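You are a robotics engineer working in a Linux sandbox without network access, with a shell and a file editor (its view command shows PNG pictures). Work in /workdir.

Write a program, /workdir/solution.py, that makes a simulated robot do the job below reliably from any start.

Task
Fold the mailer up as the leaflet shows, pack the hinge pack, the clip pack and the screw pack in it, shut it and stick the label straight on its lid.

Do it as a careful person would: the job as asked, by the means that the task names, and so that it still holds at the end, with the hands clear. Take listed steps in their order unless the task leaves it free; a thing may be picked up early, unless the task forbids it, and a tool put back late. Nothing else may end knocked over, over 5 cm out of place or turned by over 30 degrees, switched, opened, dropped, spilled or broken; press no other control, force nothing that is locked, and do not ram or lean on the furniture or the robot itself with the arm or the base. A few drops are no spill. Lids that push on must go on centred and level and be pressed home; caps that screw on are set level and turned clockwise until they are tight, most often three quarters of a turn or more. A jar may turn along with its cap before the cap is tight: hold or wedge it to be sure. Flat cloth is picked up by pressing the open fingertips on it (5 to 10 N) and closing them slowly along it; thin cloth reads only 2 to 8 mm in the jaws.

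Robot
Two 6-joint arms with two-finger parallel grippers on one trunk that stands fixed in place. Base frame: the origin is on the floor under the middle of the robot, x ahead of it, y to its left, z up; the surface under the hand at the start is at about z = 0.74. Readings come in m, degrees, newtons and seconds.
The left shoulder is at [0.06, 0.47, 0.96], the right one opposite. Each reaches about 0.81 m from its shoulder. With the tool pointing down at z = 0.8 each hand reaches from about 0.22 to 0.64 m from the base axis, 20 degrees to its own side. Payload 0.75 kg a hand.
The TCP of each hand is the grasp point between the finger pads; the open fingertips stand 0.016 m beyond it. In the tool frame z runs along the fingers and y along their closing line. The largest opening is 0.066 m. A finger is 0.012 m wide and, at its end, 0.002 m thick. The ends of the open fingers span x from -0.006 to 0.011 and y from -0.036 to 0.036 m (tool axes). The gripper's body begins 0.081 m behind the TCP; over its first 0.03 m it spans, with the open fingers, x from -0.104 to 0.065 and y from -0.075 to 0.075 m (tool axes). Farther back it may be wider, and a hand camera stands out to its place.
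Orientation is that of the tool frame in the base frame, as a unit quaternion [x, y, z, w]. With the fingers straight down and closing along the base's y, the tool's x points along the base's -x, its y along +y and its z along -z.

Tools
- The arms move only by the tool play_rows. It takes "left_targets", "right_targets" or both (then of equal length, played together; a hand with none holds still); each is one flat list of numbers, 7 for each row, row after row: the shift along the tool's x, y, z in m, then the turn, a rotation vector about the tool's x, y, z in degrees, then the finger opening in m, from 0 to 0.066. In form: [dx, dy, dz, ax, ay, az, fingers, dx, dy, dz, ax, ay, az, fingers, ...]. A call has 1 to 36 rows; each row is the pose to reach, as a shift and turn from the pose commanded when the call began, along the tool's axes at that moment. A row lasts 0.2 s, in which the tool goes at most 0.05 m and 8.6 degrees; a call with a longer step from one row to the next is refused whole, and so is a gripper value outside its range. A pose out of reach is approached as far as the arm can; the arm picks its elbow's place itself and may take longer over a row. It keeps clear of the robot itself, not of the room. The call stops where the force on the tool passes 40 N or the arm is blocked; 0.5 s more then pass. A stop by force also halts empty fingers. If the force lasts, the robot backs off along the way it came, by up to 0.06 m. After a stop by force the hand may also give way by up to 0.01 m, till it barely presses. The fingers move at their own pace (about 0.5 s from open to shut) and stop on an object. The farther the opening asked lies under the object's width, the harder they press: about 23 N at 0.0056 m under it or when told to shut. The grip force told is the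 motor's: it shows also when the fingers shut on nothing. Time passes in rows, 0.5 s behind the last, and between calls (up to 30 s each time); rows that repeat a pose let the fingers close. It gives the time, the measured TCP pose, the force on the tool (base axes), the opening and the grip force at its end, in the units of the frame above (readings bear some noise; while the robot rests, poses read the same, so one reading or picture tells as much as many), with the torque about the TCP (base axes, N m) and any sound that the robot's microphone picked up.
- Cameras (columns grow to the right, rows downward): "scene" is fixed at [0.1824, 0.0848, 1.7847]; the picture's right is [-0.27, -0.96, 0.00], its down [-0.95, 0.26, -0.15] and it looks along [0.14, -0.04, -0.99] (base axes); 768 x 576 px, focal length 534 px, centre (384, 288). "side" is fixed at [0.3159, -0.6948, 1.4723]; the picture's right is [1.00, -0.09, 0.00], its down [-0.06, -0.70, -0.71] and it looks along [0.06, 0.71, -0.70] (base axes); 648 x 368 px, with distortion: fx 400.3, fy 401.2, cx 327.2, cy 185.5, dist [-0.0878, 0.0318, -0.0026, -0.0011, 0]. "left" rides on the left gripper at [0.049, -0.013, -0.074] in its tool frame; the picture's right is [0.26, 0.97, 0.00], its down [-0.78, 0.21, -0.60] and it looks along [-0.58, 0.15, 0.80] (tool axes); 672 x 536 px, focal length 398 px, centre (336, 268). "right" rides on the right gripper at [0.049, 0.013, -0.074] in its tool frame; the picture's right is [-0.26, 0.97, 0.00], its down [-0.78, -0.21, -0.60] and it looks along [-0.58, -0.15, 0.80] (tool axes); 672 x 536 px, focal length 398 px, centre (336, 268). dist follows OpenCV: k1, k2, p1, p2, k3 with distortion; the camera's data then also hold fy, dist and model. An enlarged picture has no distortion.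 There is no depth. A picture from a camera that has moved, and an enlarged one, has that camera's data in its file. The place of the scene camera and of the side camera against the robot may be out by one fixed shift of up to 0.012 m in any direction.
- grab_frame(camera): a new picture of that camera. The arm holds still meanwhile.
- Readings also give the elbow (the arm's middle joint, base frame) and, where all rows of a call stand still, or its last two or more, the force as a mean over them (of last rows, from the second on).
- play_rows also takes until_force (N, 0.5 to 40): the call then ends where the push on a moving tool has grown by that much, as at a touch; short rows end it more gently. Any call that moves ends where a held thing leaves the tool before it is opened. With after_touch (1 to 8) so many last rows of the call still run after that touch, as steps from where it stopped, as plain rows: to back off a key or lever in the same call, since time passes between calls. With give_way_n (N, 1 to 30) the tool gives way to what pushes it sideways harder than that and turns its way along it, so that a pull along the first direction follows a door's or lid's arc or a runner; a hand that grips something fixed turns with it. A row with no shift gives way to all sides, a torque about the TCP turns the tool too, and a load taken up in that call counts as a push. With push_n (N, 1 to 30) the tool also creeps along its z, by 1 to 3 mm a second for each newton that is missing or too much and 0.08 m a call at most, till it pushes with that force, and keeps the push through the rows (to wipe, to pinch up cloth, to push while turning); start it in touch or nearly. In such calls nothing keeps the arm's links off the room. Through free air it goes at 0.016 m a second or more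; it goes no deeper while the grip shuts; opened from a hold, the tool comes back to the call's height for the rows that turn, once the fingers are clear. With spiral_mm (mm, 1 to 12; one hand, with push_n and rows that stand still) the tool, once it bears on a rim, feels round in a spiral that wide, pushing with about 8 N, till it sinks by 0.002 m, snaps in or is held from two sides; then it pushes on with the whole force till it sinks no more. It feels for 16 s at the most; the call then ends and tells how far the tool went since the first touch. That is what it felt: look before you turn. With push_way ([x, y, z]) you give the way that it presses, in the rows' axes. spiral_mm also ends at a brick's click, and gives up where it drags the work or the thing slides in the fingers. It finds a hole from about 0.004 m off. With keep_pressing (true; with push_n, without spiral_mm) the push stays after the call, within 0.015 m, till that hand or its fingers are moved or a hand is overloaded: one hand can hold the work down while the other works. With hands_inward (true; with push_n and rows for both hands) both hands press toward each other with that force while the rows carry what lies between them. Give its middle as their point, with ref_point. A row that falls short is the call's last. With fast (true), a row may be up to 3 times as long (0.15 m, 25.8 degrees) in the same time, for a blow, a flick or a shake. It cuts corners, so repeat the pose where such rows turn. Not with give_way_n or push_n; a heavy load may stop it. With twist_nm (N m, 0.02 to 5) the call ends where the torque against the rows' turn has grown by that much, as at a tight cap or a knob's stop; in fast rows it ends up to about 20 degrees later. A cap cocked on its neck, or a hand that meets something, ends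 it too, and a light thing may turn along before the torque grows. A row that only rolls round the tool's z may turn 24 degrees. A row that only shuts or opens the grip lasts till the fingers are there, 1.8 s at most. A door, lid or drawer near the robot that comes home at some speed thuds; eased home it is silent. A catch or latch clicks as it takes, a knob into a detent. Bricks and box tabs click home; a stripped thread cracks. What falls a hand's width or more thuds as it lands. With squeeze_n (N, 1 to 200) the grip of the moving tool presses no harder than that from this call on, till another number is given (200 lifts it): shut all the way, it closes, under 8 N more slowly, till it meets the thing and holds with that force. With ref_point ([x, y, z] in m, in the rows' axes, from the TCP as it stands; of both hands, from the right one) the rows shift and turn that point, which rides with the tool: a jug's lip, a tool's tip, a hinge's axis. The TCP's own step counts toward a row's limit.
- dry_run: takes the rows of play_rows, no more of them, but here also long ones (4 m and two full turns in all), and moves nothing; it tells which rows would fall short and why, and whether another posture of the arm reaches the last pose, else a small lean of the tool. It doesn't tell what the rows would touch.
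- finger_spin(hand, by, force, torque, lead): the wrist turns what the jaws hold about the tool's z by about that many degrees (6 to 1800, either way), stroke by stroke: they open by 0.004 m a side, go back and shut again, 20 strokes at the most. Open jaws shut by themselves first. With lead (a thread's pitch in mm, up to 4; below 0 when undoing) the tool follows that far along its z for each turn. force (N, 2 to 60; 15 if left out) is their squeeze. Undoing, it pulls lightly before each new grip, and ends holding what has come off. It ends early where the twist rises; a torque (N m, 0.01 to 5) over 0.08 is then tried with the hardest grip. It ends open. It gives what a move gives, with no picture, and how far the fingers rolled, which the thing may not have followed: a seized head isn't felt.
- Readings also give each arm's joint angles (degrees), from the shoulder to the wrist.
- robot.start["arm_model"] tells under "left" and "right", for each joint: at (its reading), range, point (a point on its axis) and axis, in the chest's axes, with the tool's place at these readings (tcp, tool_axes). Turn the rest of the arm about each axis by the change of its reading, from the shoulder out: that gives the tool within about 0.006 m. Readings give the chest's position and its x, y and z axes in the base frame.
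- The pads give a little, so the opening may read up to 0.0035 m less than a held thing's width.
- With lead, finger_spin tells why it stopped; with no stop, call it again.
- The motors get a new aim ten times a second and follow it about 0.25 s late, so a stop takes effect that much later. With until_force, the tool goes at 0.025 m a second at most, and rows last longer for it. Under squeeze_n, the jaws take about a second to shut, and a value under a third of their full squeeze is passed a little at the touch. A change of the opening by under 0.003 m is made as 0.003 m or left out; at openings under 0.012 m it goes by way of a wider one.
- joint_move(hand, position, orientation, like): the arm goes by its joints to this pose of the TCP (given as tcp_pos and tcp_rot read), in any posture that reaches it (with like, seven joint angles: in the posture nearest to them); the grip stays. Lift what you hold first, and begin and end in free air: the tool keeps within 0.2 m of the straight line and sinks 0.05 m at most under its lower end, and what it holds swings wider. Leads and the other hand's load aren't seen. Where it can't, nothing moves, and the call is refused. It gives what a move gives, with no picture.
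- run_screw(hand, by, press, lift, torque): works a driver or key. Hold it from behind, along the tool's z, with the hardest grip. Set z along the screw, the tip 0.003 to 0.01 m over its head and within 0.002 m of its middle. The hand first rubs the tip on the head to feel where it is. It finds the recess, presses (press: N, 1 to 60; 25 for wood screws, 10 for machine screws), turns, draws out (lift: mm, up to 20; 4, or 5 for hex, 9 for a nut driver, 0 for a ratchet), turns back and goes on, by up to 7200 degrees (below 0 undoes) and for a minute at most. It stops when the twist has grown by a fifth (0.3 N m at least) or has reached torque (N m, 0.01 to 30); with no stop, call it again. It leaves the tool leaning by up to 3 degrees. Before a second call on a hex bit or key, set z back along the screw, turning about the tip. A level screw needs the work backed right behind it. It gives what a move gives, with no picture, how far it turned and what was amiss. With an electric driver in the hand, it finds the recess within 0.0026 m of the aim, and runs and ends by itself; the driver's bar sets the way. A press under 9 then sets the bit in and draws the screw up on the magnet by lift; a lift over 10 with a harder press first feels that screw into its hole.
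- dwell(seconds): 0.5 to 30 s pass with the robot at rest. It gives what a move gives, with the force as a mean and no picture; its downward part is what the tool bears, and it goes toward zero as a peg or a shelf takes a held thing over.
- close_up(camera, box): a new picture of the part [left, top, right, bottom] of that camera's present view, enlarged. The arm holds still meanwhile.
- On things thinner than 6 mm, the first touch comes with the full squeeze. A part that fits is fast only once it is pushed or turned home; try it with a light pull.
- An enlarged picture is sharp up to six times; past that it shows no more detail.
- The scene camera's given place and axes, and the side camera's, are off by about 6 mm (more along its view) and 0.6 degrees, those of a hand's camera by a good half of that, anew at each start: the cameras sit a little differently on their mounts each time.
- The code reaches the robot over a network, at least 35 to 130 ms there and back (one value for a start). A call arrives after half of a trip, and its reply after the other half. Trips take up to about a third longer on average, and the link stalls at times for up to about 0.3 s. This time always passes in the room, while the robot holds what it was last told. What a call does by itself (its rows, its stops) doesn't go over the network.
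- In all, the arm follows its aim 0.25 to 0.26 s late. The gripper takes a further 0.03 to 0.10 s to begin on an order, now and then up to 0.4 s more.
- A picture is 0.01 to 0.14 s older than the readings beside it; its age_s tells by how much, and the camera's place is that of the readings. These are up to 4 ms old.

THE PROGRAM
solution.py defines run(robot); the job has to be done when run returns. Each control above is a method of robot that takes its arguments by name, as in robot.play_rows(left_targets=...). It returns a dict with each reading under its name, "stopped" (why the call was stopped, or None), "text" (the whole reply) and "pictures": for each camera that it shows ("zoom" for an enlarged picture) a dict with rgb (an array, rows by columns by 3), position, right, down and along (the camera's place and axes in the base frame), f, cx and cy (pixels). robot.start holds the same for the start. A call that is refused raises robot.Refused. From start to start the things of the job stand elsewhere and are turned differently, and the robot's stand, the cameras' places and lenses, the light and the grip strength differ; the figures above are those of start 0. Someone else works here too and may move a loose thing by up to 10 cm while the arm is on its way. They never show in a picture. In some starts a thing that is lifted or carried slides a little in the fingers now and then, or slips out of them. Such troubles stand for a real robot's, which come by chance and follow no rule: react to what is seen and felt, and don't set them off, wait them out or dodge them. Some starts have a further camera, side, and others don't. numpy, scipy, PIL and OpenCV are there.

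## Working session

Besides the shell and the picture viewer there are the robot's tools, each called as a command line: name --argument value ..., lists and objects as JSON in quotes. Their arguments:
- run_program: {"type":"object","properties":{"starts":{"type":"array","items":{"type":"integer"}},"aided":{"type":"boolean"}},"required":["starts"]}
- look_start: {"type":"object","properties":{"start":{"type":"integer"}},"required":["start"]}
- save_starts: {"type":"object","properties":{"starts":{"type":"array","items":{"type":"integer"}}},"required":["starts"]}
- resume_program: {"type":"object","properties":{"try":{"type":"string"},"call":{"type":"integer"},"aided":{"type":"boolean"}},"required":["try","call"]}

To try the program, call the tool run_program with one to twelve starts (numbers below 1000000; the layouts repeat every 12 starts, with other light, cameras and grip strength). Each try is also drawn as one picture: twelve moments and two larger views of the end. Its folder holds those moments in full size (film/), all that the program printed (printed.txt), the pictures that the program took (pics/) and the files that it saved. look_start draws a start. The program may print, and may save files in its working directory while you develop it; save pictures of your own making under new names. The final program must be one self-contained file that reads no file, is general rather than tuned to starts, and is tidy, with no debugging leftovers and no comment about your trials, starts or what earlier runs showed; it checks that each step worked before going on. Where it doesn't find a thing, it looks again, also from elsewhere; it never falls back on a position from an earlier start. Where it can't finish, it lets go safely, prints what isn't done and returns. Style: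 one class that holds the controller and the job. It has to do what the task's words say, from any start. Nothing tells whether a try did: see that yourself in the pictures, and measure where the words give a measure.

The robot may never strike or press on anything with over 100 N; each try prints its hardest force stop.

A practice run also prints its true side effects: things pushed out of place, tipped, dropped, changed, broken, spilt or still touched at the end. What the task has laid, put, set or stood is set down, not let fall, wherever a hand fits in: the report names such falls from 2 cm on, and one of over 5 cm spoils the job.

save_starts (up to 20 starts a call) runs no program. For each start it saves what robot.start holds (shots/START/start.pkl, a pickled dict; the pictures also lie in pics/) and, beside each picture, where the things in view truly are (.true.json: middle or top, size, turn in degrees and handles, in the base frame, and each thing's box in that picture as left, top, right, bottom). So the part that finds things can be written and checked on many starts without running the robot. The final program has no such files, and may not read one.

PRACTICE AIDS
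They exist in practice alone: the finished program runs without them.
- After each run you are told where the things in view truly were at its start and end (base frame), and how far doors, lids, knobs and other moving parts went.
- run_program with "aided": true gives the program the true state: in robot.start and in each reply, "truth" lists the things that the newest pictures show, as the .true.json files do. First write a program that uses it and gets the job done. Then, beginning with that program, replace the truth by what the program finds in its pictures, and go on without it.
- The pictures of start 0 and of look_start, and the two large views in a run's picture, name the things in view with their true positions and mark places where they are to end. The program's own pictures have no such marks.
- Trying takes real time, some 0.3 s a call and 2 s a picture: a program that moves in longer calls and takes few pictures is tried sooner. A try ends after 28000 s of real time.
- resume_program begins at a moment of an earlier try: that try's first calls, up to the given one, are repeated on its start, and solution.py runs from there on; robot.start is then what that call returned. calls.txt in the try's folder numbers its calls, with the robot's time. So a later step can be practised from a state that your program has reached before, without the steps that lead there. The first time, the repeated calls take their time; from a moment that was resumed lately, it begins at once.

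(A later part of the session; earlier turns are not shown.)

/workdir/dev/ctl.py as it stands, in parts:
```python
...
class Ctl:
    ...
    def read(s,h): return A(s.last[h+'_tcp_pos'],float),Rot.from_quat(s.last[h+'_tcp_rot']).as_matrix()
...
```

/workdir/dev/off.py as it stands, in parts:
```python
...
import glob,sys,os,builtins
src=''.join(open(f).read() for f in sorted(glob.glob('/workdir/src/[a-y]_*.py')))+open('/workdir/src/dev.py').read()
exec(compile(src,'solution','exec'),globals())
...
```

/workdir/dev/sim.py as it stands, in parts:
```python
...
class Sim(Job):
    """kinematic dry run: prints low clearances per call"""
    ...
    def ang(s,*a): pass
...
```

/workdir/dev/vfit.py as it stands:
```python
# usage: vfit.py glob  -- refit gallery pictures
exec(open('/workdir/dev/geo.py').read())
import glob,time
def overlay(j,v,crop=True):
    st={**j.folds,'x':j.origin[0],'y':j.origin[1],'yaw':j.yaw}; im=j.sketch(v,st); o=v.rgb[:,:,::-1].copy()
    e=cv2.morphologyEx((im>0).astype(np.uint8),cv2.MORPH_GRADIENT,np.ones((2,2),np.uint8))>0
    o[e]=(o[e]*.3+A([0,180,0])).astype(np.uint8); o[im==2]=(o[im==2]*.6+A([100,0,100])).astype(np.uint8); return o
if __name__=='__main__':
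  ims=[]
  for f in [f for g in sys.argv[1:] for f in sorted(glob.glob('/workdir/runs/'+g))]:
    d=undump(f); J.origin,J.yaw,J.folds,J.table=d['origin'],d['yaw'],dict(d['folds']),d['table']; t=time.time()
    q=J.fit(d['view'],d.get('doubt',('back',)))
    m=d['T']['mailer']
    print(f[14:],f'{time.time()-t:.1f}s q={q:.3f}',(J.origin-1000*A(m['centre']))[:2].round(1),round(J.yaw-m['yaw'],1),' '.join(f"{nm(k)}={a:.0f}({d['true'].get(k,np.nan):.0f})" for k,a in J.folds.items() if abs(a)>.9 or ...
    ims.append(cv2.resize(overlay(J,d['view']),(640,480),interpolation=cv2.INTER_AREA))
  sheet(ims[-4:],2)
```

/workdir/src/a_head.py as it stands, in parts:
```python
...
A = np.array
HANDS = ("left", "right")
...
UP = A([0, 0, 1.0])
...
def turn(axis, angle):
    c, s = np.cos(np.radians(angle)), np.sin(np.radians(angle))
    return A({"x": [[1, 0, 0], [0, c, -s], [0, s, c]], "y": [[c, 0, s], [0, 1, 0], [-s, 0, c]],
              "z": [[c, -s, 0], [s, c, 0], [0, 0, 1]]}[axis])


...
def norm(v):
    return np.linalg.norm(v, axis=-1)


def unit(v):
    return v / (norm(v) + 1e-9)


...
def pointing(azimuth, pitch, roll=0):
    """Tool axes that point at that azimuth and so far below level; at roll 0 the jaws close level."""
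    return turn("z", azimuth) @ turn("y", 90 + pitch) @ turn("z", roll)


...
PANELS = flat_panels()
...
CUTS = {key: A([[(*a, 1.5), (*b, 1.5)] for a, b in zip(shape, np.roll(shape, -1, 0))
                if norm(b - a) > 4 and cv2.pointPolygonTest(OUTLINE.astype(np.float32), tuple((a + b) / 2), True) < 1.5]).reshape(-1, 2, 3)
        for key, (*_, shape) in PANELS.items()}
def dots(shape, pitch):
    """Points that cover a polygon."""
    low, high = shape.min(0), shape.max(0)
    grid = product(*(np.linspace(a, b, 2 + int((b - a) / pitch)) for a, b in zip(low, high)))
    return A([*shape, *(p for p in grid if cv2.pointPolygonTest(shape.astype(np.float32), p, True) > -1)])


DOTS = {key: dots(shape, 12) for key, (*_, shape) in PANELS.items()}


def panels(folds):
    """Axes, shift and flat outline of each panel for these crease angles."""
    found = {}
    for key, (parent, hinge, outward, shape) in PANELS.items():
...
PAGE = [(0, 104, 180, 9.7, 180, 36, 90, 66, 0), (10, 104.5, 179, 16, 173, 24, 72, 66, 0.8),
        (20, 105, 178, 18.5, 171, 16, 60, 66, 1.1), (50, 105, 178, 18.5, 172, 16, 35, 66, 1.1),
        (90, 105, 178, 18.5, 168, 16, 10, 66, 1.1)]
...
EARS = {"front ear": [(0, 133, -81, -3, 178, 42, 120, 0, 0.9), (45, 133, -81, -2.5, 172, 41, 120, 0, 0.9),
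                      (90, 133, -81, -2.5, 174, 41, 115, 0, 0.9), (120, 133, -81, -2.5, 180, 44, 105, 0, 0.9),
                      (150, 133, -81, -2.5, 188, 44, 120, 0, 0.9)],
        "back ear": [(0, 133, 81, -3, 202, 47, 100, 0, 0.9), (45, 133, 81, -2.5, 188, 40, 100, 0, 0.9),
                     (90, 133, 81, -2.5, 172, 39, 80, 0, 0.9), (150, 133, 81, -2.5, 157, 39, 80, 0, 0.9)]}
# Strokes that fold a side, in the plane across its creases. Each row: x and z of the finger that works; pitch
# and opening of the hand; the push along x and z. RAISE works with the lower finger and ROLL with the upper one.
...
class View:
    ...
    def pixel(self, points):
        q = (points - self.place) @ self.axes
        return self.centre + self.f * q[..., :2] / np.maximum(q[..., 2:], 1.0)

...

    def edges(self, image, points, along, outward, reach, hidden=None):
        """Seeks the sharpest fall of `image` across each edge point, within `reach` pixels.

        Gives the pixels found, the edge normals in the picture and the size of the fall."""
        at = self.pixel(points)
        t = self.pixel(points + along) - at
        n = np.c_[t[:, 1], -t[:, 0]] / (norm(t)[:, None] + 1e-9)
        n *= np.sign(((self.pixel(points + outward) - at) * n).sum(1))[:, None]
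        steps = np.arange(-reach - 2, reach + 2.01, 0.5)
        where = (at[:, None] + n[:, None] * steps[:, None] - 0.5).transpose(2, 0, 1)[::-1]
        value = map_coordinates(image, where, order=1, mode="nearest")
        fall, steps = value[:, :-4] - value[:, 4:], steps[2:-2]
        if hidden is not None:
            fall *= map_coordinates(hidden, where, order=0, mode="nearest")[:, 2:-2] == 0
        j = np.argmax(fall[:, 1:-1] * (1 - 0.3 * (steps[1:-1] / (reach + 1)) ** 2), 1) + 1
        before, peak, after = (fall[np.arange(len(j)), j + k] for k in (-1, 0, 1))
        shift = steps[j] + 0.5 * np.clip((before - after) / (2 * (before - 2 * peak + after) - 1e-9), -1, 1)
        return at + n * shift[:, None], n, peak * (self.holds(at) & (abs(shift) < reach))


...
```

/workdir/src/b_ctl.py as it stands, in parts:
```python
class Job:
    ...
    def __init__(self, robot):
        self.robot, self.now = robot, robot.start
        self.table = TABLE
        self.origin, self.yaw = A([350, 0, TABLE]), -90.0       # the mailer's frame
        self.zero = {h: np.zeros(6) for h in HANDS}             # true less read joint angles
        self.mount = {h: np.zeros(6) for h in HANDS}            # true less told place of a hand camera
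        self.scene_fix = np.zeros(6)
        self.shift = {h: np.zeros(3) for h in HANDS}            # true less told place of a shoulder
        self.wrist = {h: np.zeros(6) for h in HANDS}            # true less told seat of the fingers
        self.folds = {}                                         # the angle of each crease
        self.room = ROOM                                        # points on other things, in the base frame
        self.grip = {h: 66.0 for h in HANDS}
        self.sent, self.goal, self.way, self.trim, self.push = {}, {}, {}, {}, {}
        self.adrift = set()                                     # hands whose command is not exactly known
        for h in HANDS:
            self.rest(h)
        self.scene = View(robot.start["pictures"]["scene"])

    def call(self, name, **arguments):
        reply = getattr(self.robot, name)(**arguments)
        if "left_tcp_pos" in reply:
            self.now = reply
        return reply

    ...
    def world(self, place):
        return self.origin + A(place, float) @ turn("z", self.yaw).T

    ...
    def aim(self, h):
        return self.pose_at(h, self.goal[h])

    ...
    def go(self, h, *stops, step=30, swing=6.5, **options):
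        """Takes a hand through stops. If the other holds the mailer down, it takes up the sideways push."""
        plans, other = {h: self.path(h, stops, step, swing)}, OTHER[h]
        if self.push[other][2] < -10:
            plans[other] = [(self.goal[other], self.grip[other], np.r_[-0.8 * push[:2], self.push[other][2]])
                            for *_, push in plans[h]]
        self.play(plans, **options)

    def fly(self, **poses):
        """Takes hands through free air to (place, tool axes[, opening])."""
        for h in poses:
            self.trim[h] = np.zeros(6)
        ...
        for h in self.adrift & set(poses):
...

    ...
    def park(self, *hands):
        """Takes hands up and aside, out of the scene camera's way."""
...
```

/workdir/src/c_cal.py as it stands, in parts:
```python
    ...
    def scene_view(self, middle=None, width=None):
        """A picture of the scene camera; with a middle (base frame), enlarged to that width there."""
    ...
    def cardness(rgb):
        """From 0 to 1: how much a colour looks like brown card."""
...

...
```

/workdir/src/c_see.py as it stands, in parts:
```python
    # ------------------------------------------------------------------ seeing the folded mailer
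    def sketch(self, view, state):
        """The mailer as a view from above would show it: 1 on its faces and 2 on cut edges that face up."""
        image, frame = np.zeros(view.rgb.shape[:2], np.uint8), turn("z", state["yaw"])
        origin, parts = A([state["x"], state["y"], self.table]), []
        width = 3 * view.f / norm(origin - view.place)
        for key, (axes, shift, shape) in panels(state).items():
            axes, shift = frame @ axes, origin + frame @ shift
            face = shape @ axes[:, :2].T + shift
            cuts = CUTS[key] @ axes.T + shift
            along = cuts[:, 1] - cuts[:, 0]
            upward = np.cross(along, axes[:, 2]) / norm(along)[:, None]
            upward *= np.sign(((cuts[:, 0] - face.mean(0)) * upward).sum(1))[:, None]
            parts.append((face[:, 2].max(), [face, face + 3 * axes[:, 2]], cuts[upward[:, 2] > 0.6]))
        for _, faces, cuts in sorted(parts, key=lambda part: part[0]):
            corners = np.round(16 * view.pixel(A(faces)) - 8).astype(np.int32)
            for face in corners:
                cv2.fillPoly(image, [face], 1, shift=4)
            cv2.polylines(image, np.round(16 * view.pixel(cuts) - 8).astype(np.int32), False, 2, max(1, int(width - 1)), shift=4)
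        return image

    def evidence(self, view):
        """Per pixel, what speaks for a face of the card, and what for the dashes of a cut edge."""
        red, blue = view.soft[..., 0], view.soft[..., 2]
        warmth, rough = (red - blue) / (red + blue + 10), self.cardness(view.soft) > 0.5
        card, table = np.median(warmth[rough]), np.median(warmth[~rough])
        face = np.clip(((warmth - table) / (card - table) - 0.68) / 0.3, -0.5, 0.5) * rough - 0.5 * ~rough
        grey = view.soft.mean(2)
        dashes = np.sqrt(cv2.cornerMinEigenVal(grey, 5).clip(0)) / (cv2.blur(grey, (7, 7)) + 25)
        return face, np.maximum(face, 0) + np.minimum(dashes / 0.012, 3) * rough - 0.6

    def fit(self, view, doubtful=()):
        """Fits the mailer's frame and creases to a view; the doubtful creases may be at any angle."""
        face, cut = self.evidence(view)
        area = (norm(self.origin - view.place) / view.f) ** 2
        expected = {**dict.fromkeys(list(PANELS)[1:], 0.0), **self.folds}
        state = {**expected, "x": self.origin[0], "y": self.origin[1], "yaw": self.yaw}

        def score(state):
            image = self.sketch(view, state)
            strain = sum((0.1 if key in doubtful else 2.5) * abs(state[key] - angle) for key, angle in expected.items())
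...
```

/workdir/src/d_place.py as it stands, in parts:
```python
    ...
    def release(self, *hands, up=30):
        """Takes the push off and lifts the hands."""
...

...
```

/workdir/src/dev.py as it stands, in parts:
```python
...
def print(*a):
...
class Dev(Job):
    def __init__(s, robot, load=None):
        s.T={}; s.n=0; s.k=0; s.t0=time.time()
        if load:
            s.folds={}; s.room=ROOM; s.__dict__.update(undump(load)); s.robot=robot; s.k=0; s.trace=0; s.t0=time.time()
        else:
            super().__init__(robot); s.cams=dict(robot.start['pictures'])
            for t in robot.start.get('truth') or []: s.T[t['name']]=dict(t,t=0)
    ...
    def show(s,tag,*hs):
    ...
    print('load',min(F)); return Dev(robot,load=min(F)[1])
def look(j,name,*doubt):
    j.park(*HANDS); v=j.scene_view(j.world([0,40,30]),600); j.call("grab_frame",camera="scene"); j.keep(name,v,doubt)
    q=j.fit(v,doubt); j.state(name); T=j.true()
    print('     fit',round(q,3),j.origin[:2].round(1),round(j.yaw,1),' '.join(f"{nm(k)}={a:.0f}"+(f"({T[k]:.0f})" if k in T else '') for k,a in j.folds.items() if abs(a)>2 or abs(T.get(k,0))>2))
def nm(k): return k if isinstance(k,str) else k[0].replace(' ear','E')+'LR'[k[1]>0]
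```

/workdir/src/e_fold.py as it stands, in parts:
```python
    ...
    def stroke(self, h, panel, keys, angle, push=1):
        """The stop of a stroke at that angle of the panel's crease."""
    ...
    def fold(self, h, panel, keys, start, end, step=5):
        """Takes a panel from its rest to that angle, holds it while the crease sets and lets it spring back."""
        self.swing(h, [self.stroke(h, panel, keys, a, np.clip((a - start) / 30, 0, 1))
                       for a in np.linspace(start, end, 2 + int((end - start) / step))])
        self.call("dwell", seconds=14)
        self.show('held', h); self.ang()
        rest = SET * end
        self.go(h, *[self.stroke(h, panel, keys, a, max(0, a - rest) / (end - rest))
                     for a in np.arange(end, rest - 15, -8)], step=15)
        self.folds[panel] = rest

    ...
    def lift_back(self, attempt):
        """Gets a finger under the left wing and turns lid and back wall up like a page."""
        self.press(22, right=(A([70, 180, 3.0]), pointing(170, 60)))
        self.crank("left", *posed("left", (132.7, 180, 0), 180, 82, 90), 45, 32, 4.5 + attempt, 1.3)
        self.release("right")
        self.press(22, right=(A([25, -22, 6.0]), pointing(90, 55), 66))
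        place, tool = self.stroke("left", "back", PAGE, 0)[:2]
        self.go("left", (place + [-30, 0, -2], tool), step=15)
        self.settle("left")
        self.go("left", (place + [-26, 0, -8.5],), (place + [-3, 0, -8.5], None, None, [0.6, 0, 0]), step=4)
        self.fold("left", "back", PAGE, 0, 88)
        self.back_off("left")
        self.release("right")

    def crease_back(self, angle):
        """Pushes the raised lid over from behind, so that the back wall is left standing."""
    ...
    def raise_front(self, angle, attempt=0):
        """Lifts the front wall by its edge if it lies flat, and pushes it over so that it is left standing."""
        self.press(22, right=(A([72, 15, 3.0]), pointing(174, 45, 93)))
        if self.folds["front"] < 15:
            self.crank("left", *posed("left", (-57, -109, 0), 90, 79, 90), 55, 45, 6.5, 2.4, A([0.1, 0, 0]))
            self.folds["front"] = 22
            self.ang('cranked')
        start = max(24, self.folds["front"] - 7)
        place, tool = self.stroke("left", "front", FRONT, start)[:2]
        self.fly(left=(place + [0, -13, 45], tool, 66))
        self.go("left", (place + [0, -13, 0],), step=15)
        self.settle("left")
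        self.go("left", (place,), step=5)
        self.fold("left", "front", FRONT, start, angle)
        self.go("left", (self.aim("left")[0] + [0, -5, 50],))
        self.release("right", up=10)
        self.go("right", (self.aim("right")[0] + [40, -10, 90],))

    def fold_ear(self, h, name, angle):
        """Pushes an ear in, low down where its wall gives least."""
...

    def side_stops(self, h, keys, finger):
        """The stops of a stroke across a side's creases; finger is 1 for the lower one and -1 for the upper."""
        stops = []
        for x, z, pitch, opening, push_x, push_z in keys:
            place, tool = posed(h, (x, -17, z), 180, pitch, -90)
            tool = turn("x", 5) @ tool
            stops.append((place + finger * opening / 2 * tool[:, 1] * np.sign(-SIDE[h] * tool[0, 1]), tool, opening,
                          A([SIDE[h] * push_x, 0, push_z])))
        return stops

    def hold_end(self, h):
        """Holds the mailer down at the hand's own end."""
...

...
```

View /workdir/tmp/a.png

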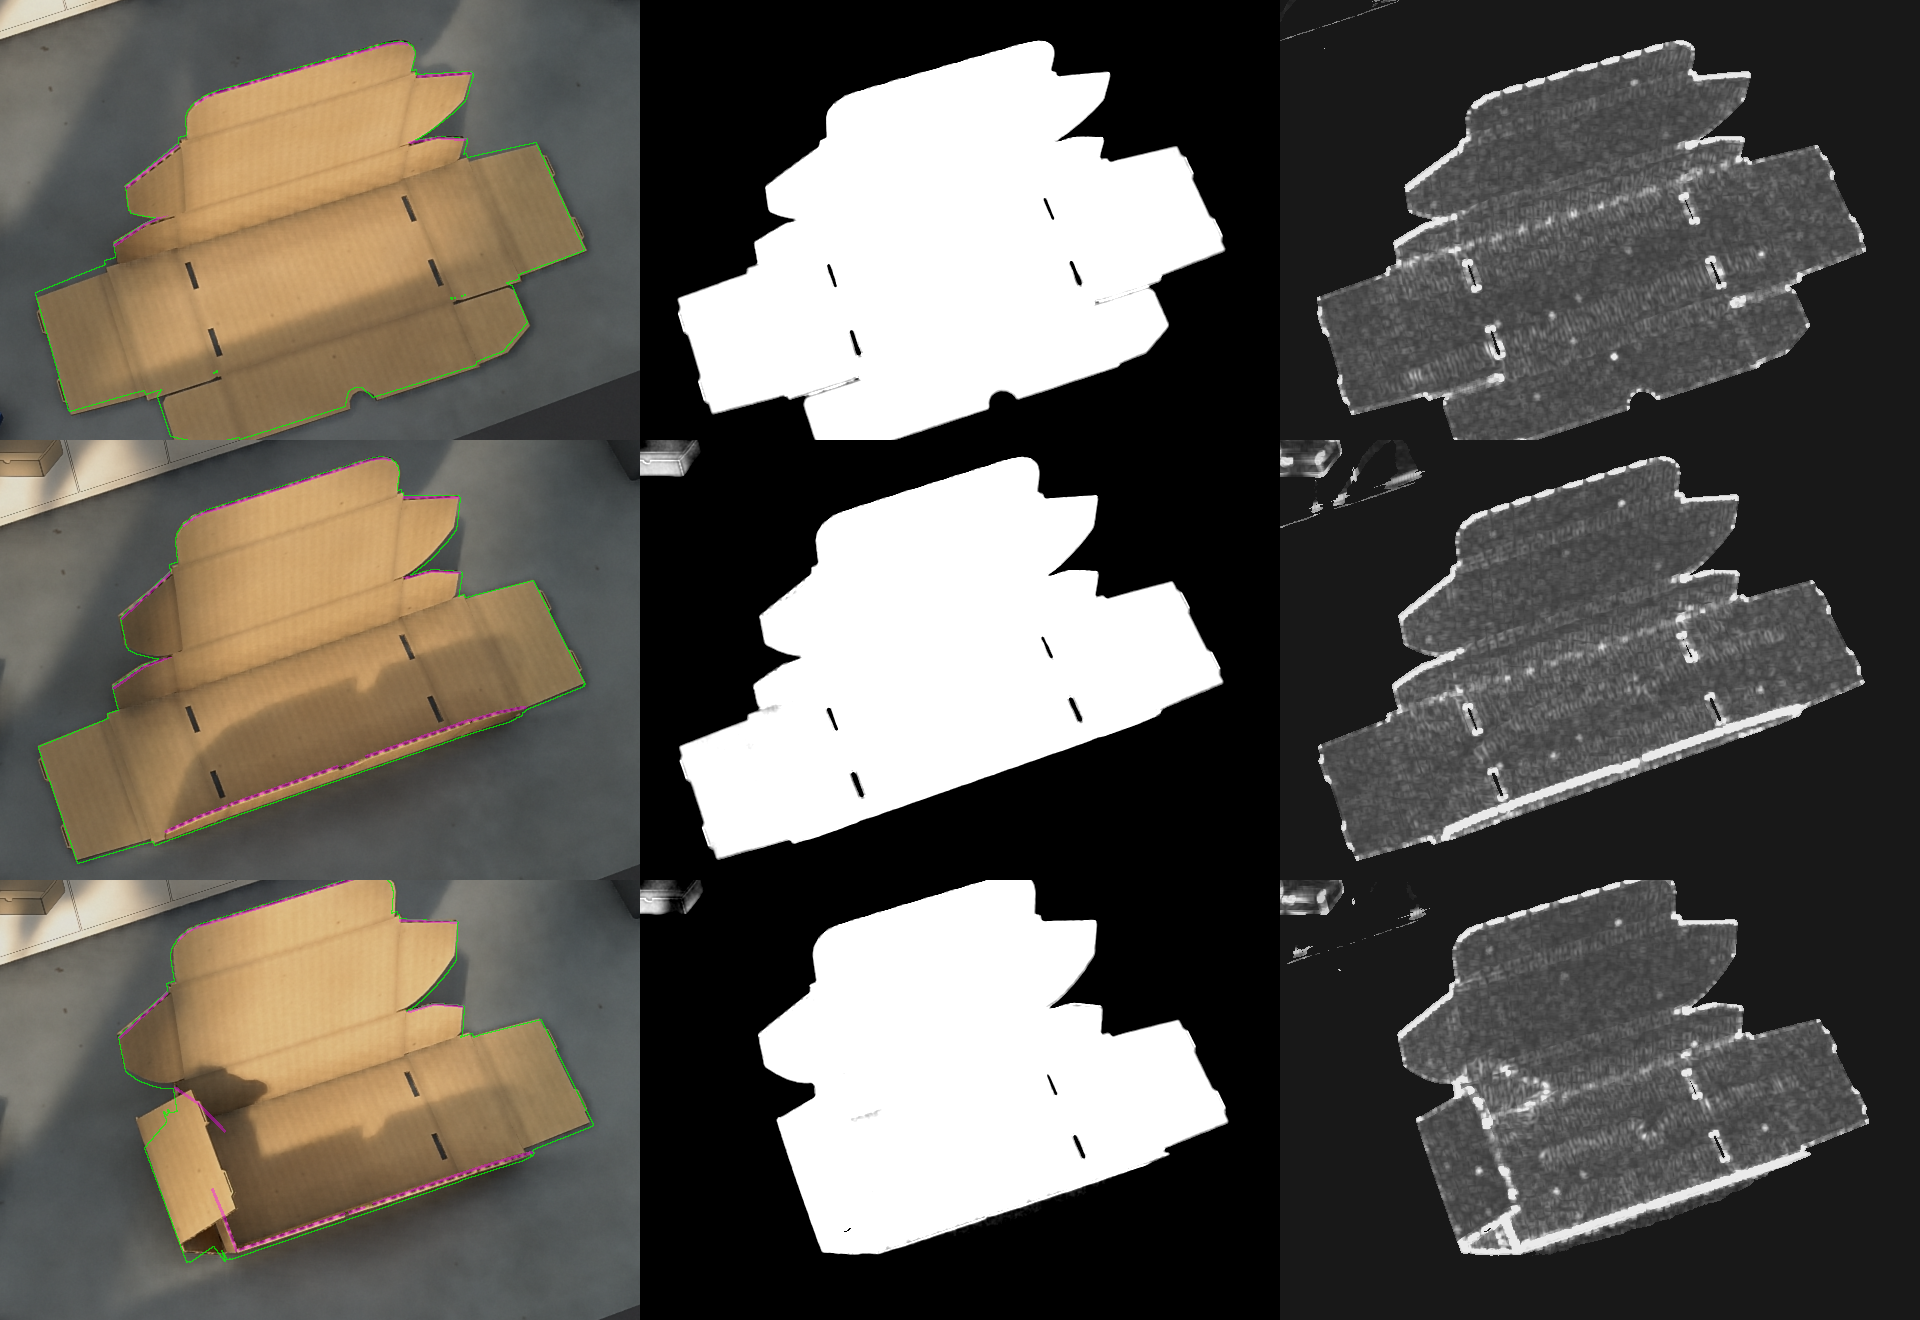

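```bash
cd /workdir && python3 - <<'EOF'
p='src/a_head.py'; s=open(p).read()
s=s.replace('''DOTS = {key: dots(shape, 12) for key, (*_, shape) in PANELS.items()}
''','''DOTS = {key: dots(shape, 12) for key, (*_, shape) in PANELS.items()}
# Points round each panel: the panel's number, the place on the flat blank and the way along the rim.
RIM_PANEL, RIM, RIM_ALONG = map(A, zip(*(
    (k, [*point, 1.5], [*unit(b - a), 0]) for k, (*_, shape) in enumerate(PANELS.values())
    for a, b in zip(shape, np.roll(shape, -1, 0)) for point in np.linspace(a, b, 1 + round(norm(b - a) / 5))[1:-1])))
''')
s=s.replace('''    def edges(self, image, points, along, outward, reach, hidden=None):
        """Seeks the sharpest fall of `image` across each edge point, within `reach` pixels.
''','''    def edges(self, image, points, along, outward, reach, hidden=None, ridge=False):
        """Seeks the sharpest fall of `image` across each edge point, or its ridge, within `reach` pixels.
''')
s=s.replace("fall, steps = value[:, :-4] - value[:, 4:], steps[2:-2]","fall, steps = value[:, 2:-2] if ridge else value[:, :-4] - value[:, 4:], steps[2:-2]")
open(p,'w').write(s)
open('src/c_see.py','w').write('''    # ------------------------------------------------------------------ seeing the folded mailer
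    def placed(self, state):
        """Axes, shift and flat outline of each panel in the base frame."""
        frame, origin = turn("z", state["yaw"]), A([state["x"], state["y"], self.table])
        return {key: (frame @ axes, origin + frame @ shift, shape) for key, (axes, shift, shape) in panels(state).items()}

    def sketch(self, view, state):
        """The mailer as a view from above would show it: 1 on its faces and 2 on cut edges that face up."""
        image, parts = np.zeros(view.rgb.shape[:2], np.uint8), []
        for key, (axes, shift, shape) in self.placed(state).items():
            face = shape @ axes[:, :2].T + shift
            cuts = CUTS[key] @ axes.T + shift
            along = cuts[:, 1] - cuts[:, 0]
            upward = np.cross(along, axes[:, 2]) / norm(along)[:, None]
            upward *= np.sign(((cuts[:, 0] - face.mean(0)) * upward).sum(1))[:, None]
            parts.append((face[:, 2].max(), [face, face + 3 * axes[:, 2]], cuts[upward[:, 2] > 0.6]))
        for _, faces, cuts in sorted(parts, key=lambda part: part[0]):
            for face in np.round(16 * view.pixel(A(faces)) - 8).astype(np.int32):
                cv2.fillPoly(image, [face], 1, shift=4)
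            cv2.polylines(image, np.round(16 * view.pixel(cuts) - 8).astype(np.int32), False, 2, 2, shift=4)
        return image

    def evidence(self, view):
        """Per pixel, what speaks for a face of the card, and what for the dashes of a cut edge."""
        red, blue = view.soft[..., 0], view.soft[..., 2]
        warmth, rough = (red - blue) / (red + blue + 10), self.cardness(view.soft) > 0.5
        card, table = np.median(warmth[rough]), np.median(warmth[~rough])
        face = np.clip(((warmth - table) / (card - table) - 0.68) / 0.3, -0.5, 0.5) * rough - 0.5 * ~rough
        grey = view.soft.mean(2)
        dashes = np.sqrt(cv2.cornerMinEigenVal(grey, 5).clip(0)) / (cv2.blur(grey, (7, 7)) + 25)
        return face, cv2.GaussianBlur(dashes, (0, 0), 1.2) * rough / 0.012

    def refine(self, view, state, expected, spread):
        """Draws the mailer's outline and cut edges onto those in the view."""
        face, dashes = self.evidence(view)
        keys = list(state)

        def rim(values, offset=0):
            axes, shift, _ = zip(*self.placed(dict(zip(keys, values))).values())
            axes, shift = A(axes)[RIM_PANEL], A(shift)[RIM_PANEL]
            return (axes @ (RIM + offset * UP)[..., None])[..., 0] + shift, (axes @ RIM_ALONG[..., None])[..., 0], axes[..., 2]

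        def misfit(values):
            error = ((view.pixel(rim(values, offset)[0]) - at) * normal).sum(1)[good]
            return np.r_[np.arcsinh(error / leeway) / 2, (values - [expected[k] for k in keys]) / [spread[k] for k in keys]]

        values = A([state[key] for key in keys])
        for reach in (9, 5, 3):
            image, (points, along, thick) = self.sketch(view, dict(zip(keys, values))), rim(values)
            across = unit(np.cross(along, points - view.place))
            drawn = [map_coordinates(image, view.pixel(points + k * across).T[::-1] - 0.5, order=0) for k in (-2.8, 0, 2.8)]
            outward = across * np.where(drawn[2] == 0, 1, -1)[:, None]
            cut, outline = drawn[1] == 2, (drawn[0] == 0) != (drawn[2] == 0)
            offset = (~cut * 1.5 * np.sign((thick * outward).sum(1)))[:, None]
            edge = view.edges(view.soft[..., 0] - view.soft[..., 2], rim(values, offset)[0], along, outward, reach)
            ridge = view.edges(dashes, points, along, outward, reach, ridge=True)
            at, normal, leeway = np.where(cut[:, None], ridge[0], edge[0]), edge[1], reach / 4
            good = np.where(cut, ridge[2] > 1.5, outline & (edge[2] > 8))
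            values = least_squares(misfit, values, max_nfev=5).x
        return dict(zip(keys, values))

    def fit(self, view, doubtful=()):
        """Fits the mailer's frame and creases to a view; the doubtful creases may be at any angle."""
        face, dashes = self.evidence(view)
        cut, area = np.maximum(face, 0) + np.minimum(dashes, 2.5) - 0.8, (norm(self.origin - view.place) / view.f) ** 2
        creases = {**dict.fromkeys(list(PANELS)[1:], 0.0), **self.folds}
        state = expected = {"x": self.origin[0], "y": self.origin[1], "yaw": self.yaw, **creases}
        spread = {**dict.fromkeys(creases, 1.5), "front": 6, "back": 6, **dict.fromkeys([*doubtful, "x", "y", "yaw"], 30)}

        def score(state):
            image = self.sketch(view, state)
            strain = sum(4 * abs(state[key] - angle) / spread[key] for key, angle in creases.items())
            return area * (face[image == 1].sum() + cut[image == 2].sum()) - strain

        best = score(state)
        for step in (8, 4, 4, 2):
            for key in ["x", "y", "yaw", *(key for key in creases if spread[key] > 2)]:
                values = np.arange(0, 125, 2.0) if key in doubtful else state[key] + A([-step, step]) / (1 + (key == "yaw"))
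                for trial in ({**state, key: value} for value in values):
                    best, state = max((best, state), (score(trial), trial), key=lambda pair: pair[0])
        state = self.refine(view, state, expected, spread)
        image = self.sketch(view, state)
        self.origin, self.yaw = A([state.pop("x"), state.pop("y"), self.table]), state.pop("yaw")
        self.folds = state
        return face[image == 1].mean() + 0.5

    def look(self, *doubtful):
        """Takes the hands away and measures the mailer anew."""
        self.park(*HANDS)
        view = self.scene_view(self.world([0, 40, 30]), 600)
        self.fit(view, doubtful)
        return view

''')
p='src/a_head.py'; s=open(p).read()
s=s.replace("    return v / (norm(v) + 1e-9)","    return v / (norm(v)[..., None] + 1e-9)")
open(p,'w').write(s)
EOF
python3 dev/vfit.py '04[2-9]*/g*' '05*/g*'
```

```text
042_start4/g01_flat.pkl 1.5s q=0.983 [-2.4 -4.1] -1.1 front=3(nan) back=-1(nan) lid=2(nan) tuck=1(nan) backER=-1(0)
042_start4/g02_lifted.pkl 1.3s q=0.988 [-2.2 -4.4] -0.4 front=3(nan) back=43(nan)
043_start4/g01_flat.pkl 1.3s q=0.983 [-2.4 -4.1] -1.1 front=3(nan) back=-1(nan) lid=2(nan) tuck=1(nan) backER=-1(0)
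043_start4/g02_lifted.pkl 1.3s q=0.987 [-2.  -4.3] -0.7 front=2(nan) back=48(nan) lid=-1(nan) tuck=-1(nan)
043_start4/g03_creased.pkl 1.3s q=0.980 [-1.9 -4.3] -0.7 front=2(nan) back=78(nan) tuck=-1(nan) backER=-1(-1) wingL=1(13)
043_start4/g04_creased.pkl 1.1s q=0.982 [-2.4 -4.3] -0.5 front=1(nan) back=82(nan) tuck=-1(nan) backER=-2(-1) wingL=13(13)
044_start4/g01_start.pkl 1.2s q=0.983 [-2.4 -4.3] -0.5 front=1(nan) back=82(nan) tuck=-1(nan) backER=-1(-1) wingL=13(13)
044_start4/g02_brought.pkl 0.4s q=0.984 [-2.5 -4.7] -0.5 back=78(nan) lid=-1(nan) tuck=2(nan) frontER=2(1) wingL=16(13) wingR=2(0) outerL=-2(nan) innerR=1(0)
046_start4/g01_front.pkl 1.3s q=0.983 [-3.  -4.9] -0.9 front=81(nan) back=77(nan) tuck=2(nan) frontER=-1(-1) backER=-1(-1) wingL=16(nan) wingR=2(0)
046_start4/g02_front.pkl 0.8s q=0.983 [-2.7 -5.2] -0.6 front=93(nan) back=78(nan) frontEL=0(-28) frontER=-2(-28) backEL=-2(nan) backER=-2(-1) wingL=12(nan) wingR=1(0) outerL=6(nan) topL=-4(0) innerL=-2(-0) innerR=-2(0)
050_start4/g01_front.pkl 0.9s q=0.983 [-3.  -5.2] -0.7 front=84(nan) back=77(nan) tuck=2(nan) frontER=-1(-1) backER=-1(nan) wingL=16(13) wingR=2(0)
050_start4/g04_ears.pkl 1.9s q=0.984 [-4.1 -4.8] -0.7 front=76(nan) back=69(nan) tuck=3(nan) frontEL=90(nan) backEL=92(nan) backER=-2(-1) wingL=17(13) wingR=3(0) outerL=2(nan) outerR=4(0) topR=-2(0) innerL=1(-0)
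050_start4/g10_side.pkl 0.3s q=0.987 [-4.9 -4.9] -0.6 front=76(nan) back=70(nan) lid=1(nan) tuck=1(nan) frontEL=90(nan) frontER=9(-1) backEL=101(nan) backER=-3(-1) wingL=16(13) wingR=1(0) outerL=90(nan) outerR=4(0) topL=89(31) topR=-3(0) innerL=89(58) innerR=-2(0)
```

```bash
cd /workdir && python3 - <<'EOF'
p='src/c_see.py'; s=open(p).read()
s=s.replace('''        self.folds = state
''','''        self.folds = {key: state[key] if spread[key] > 2 else angle for key, angle in creases.items()}
''')
open(p,'w').write(s)
p='src/a_head.py'; s=open(p).read()
s=s.replace('''# Strokes that fold a side''','''NUDGE = {"front": [(0, 76, -92, -3, 158, 44, 120, 0, 0.6)], "back": [(0, 78, 92, -3, 205, 47, 100, 0, 0.6)]}
# Strokes that fold a side''')
open(p,'w').write(s)
p='src/b_ctl.py'; s=open(p).read()
s=s.replace("self.folds = {}                                         # the angle of each crease","self.folds = dict.fromkeys(list(PANELS)[1:], 0.0)       # the angle of each crease")
open(p,'w').write(s)
p='src/e_fold.py'; s=open(p).read()
s=s.replace('seconds=14','seconds=9')
s=s.replace("(A([72, 15, 3.0]), pointing(174, 45, 93))","(A([71, 22, 3.0]), pointing(174, 45, 93))")
s=s.replace('''    def side_stops(''','''    def nudge(self, h, wall):
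        """Pushes a wall upright again; folding an ear leans it outward."""
        place, tool = self.stroke(h, wall, NUDGE[wall], 52)[:2]
        self.fly(**{h: (place - 50 * tool[:, 2], tool, 0)})
        self.go(h, (place,), *(self.stroke(h, wall, NUDGE[wall], angle) for angle in range(64, 99, 4)), (None,), (None,), step=15)
        self.show('nudged', h); self.ang()
        self.go(h, (place, None, None, 0 * UP), (place - 50 * tool[:, 2],), step=15)

    def side_stops(''')
s=s.replace('''        self.release("right", up=10)
        self.go("right", (self.aim("right")[0] + [40, -10, 90],))
''','''        self.release("right", up=15)
''')
s=s.replace('''        self.fold("left", "back", PAGE, 0, 88)
''','''        self.fold("left", "back", PAGE, 0, 88)
        self.folds["wing", -1] = 13
''')
open(p,'w').write(s)
p='src/dev.py'; s=open(p).read()
s=s.replace("s.robot=robot; s.k=0;","s.folds={**dict.fromkeys(list(PANELS)[1:],0.),**s.folds}; s.robot=robot; s.k=0;")
i=s.index('def look(j,name'); k=s.index('def nm(k)')
s=s[:i]+'''def _look(j,*doubt):
    j.park(*HANDS); v=j.scene_view(j.world([0,40,30]),600); j.call("grab_frame",camera="scene"); name='_'.join(map(nm,doubt))[:30] or 'look'; j.keep(name,v,doubt)
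    q=j.fit(v,doubt); j.state(name); T=j.true()
    print('     fit',round(q,3),j.origin[:2].round(1),round(j.yaw,1),' '.join(f"{nm(k)}={a:.0f}"+(f"({T[k]:.0f})" if k in T else '') for k,a in j.folds.items() if abs(a)>2 or abs(T.get(k,0))>2))
    return v
Dev.look=_look
'''+s[k:]
open(p,'w').write(s)
EOF
cat > tmp/s2.py <<'EOF'
exec(open('/workdir/dev/sim.py').read())
s=Sim(380,{'back':50,('wing',-1):13}); s.raise_front(142); print('--'); s.park(*HANDS); s.crease_back(143); s.park(*HANDS); print('--')
s.hold_end('right')
for n in EARS: s.fold_ear('left',n,146)
s.folds.update(front=75,back=75)
s.nudge('left','back'); s.nudge('left','front')
s.release('right'); s.park(*HANDS)
EOF
python3 tmp/s2.py | cut -c1-190
```

```text
press:815<raise_front:1005<<module>:2 r:wingR=7.5(d405,2/2) [ 35.  39. 107.  90.  32. -36.]
press:817<raise_front:1005<<module>:2 r:wingR=4.6(d405,1/7) [ 35.  41. 107.  92.  32. -38.]
fly<crank:947<raise_front:1007 l:hand=13.7(f-69,10/11) [ 70.  58.  48. -11.  71. 164.]
go<crank:949<raise_front:1007 r:wingR=4.6(d405,1/2) l:hand=13.8(f-66,2/2) r:hand=13.8(cam,2/2) [ 70.  60.  49. -11.  68. 164.] [ 35.  41. 107.  92.  32. -38.]
go<crank:951<raise_front:1007 l:hand=12.5(f-72,3/4) r:wingR=4.6(d405,1/4) r:hand=12.5(cam,3/4) [ 70.  60.  48. -11.  68. 164.] [ 35.  41. 107.  92.  32. -38.]
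go<crank:953<raise_front:1007 l:hand=6.9(cam,4/4) r:wingR=4.6(d405,1/4) r:hand=6.9(cam,4/4) [ 69.  61.  47. -11.  68. 163.] [ 35.  41. 107.  92.  32. -38.]
go<crank:954<raise_front:1007 l:hand=6.9(cam,1/2) r:wingR=4.6(d405,1/2) r:hand=6.9(cam,1/2) [ 69.  61.  47. -11.  68. 163.] [ 35.  41. 107.  92.  32. -38.]
go<crank:955<raise_front:1007 l:hand=6.9(cam,1/2) r:wingR=4.6(d405,1/2) r:hand=6.9(cam,1/2) [ 69.  61.  47. -11.  68. 163.] [ 35.  41. 107.  92.  32. -38.]
go<crank:963<raise_front:1007 l:hand=1.2(f-75,18/18) r:wingR=4.6(d405,1/18) r:hand=1.2(rail,18/18) [ 68.  60.  42. -11.  74. 161.] [ 35.  41. 107.  92.  32. -38.]
crank 6.5 0.0 0.0 [0. 0. 0.] False
go<crank:966<raise_front:1007 l:hand=1.2(f-75,1/4) r:wingR=4.6(d405,1/4) r:hand=1.2(rail,1/4) [ 70.  57.  48. -11.  72. 163.] [ 35.  41. 107.  92.  32. -38.]
go<raise_front:1013<<module>:2 r:wingR=4.6(d405,1/3) [ 67.  47.  76.  -7.  45. 161.] [ 35.  41. 107.  92.  32. -38.]
go<raise_front:1015<<module>:2 l:front=-1.2(f+18,3/3) r:wingR=4.6(d405,1/3) [ 65.  48.  74.  -7.  46. 159.] [ 35.  41. 107.  92.  32. -38.]
go<swing:913<fold:934 r:wingR=4.6(d405,1/25) l:hand=4.8(cam,25/25) r:hand=4.8(rail,25/25) l:joint=4(5,25/25) [ 63.  48.  71. -25.  43. 171.] [ 35.  41. 107.  92.  32. -38.]
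go<fold:939<fold:17 l:hand=4.8(cam,1/9) l:joint=4(5,1/9) r:wingR=4.6(d405,1/9) r:hand=4.8(rail,1/9) [ 62.  47.  68.  -6.  51. 156.] [ 35.  41. 107.  92.  32. -38.]
go<raise_front:1017<<module>:2 r:frontER=6.1(cam,1/2) r:wingR=4.6(d405,1/2) [ 63.  43.  67.  -6.  57. 155.] [ 35.  41. 107.  92.  32. -38.]
release:827<raise_front:1018<<module>:2 r:frontER=6.1(cam,1/7) r:wingR=4.6(d405,1/7) [ 35.  38. 108.  89.  32. -34.]
--
go<crease_back:998<<module>:2 l:wingL=-0.2(f-51,4/4) l:lid=6.9(f-15,4/4) l:joint=7(1,4/4) [ 21.  63.  63.  91.  75. -82.] [ 36.  29. 112.   8.  36. 120.]
go<swing:913<fold:934 l:lid=2.4(f+15,5/43) l:wingL=-1.5(f-30,2/43) l:joint=7(1,1/43) [  38.   32.  105.   68.   51. -123.] [ 36.  29. 112.   8.  36. 120.]
go<fold:939<fold:17 l:wingL=1.2(f+57,19/19) [ 23.  56.  69.  83.  82. -94.] [ 36.  29. 112.   8.  36. 120.]
--
go<fold_ear:1026<<module>:4 l:frontEL=-0.9(f-18,5/5) [ 38.  30. 128. 110.  37. -32.] [  49.   36.  100.    6.   31. -136.]
go<fold_ear:1026<<module>:4 l:backEL=7.3(f-15,5/5) [ 26.  49.  80.  52.  60. -17.] [  49.   36.  100.    6.   31. -136.]
go<nudge:1035<<module>:6 l:wingL=-1.5(f-69,5/15) l:lid=-1.5(f-33,12/15) l:tuck=-1.2(rail,5/15) l:back=-1.5(f-15,13/15) l:backEL=-1.5(f+18,10/15) [ 32.  50.  74.  51.  61. -11.] [  49.   36. 
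go<nudge:1037<<module>:6 l:back=-1.5(f-18,1/6) l:lid=-1.3(rail,1/6) l:tuck=-1.2(rail,1/6) l:backEL=-1.2(f+18,1/6) l:wingL=-1.3(f-78,1/6) [27. 51. 66. 47. 69. -8.] [  49.   36.  100.    6.   
fly<nudge:1034<<module>:6 l:q4=22(,15/17) l:stand=12.0(rail,17/17) [ 54.  19. 135. 152.  22. -44.]
go<nudge:1035<<module>:6 l:stand=11.9(rail,1/15) l:q4=21(,8/15) l:front=-1.5(f-15,8/15) l:frontEL=-1.5(f-21,6/15) [ 52.  29. 124. 145.  21. -38.] [  49.   36.  100.    6.   31. -136.]
go<nudge:1037<<module>:6 l:front=-1.3(f-18,1/6) l:frontEL=-1.4(f-24,1/6) l:q4=22(,1/6) l:stand=11.9(rail,5/6) [ 54.  19. 135. 152.  22. -44.] [  49.   36.  100.    6.   31. -136.]
```

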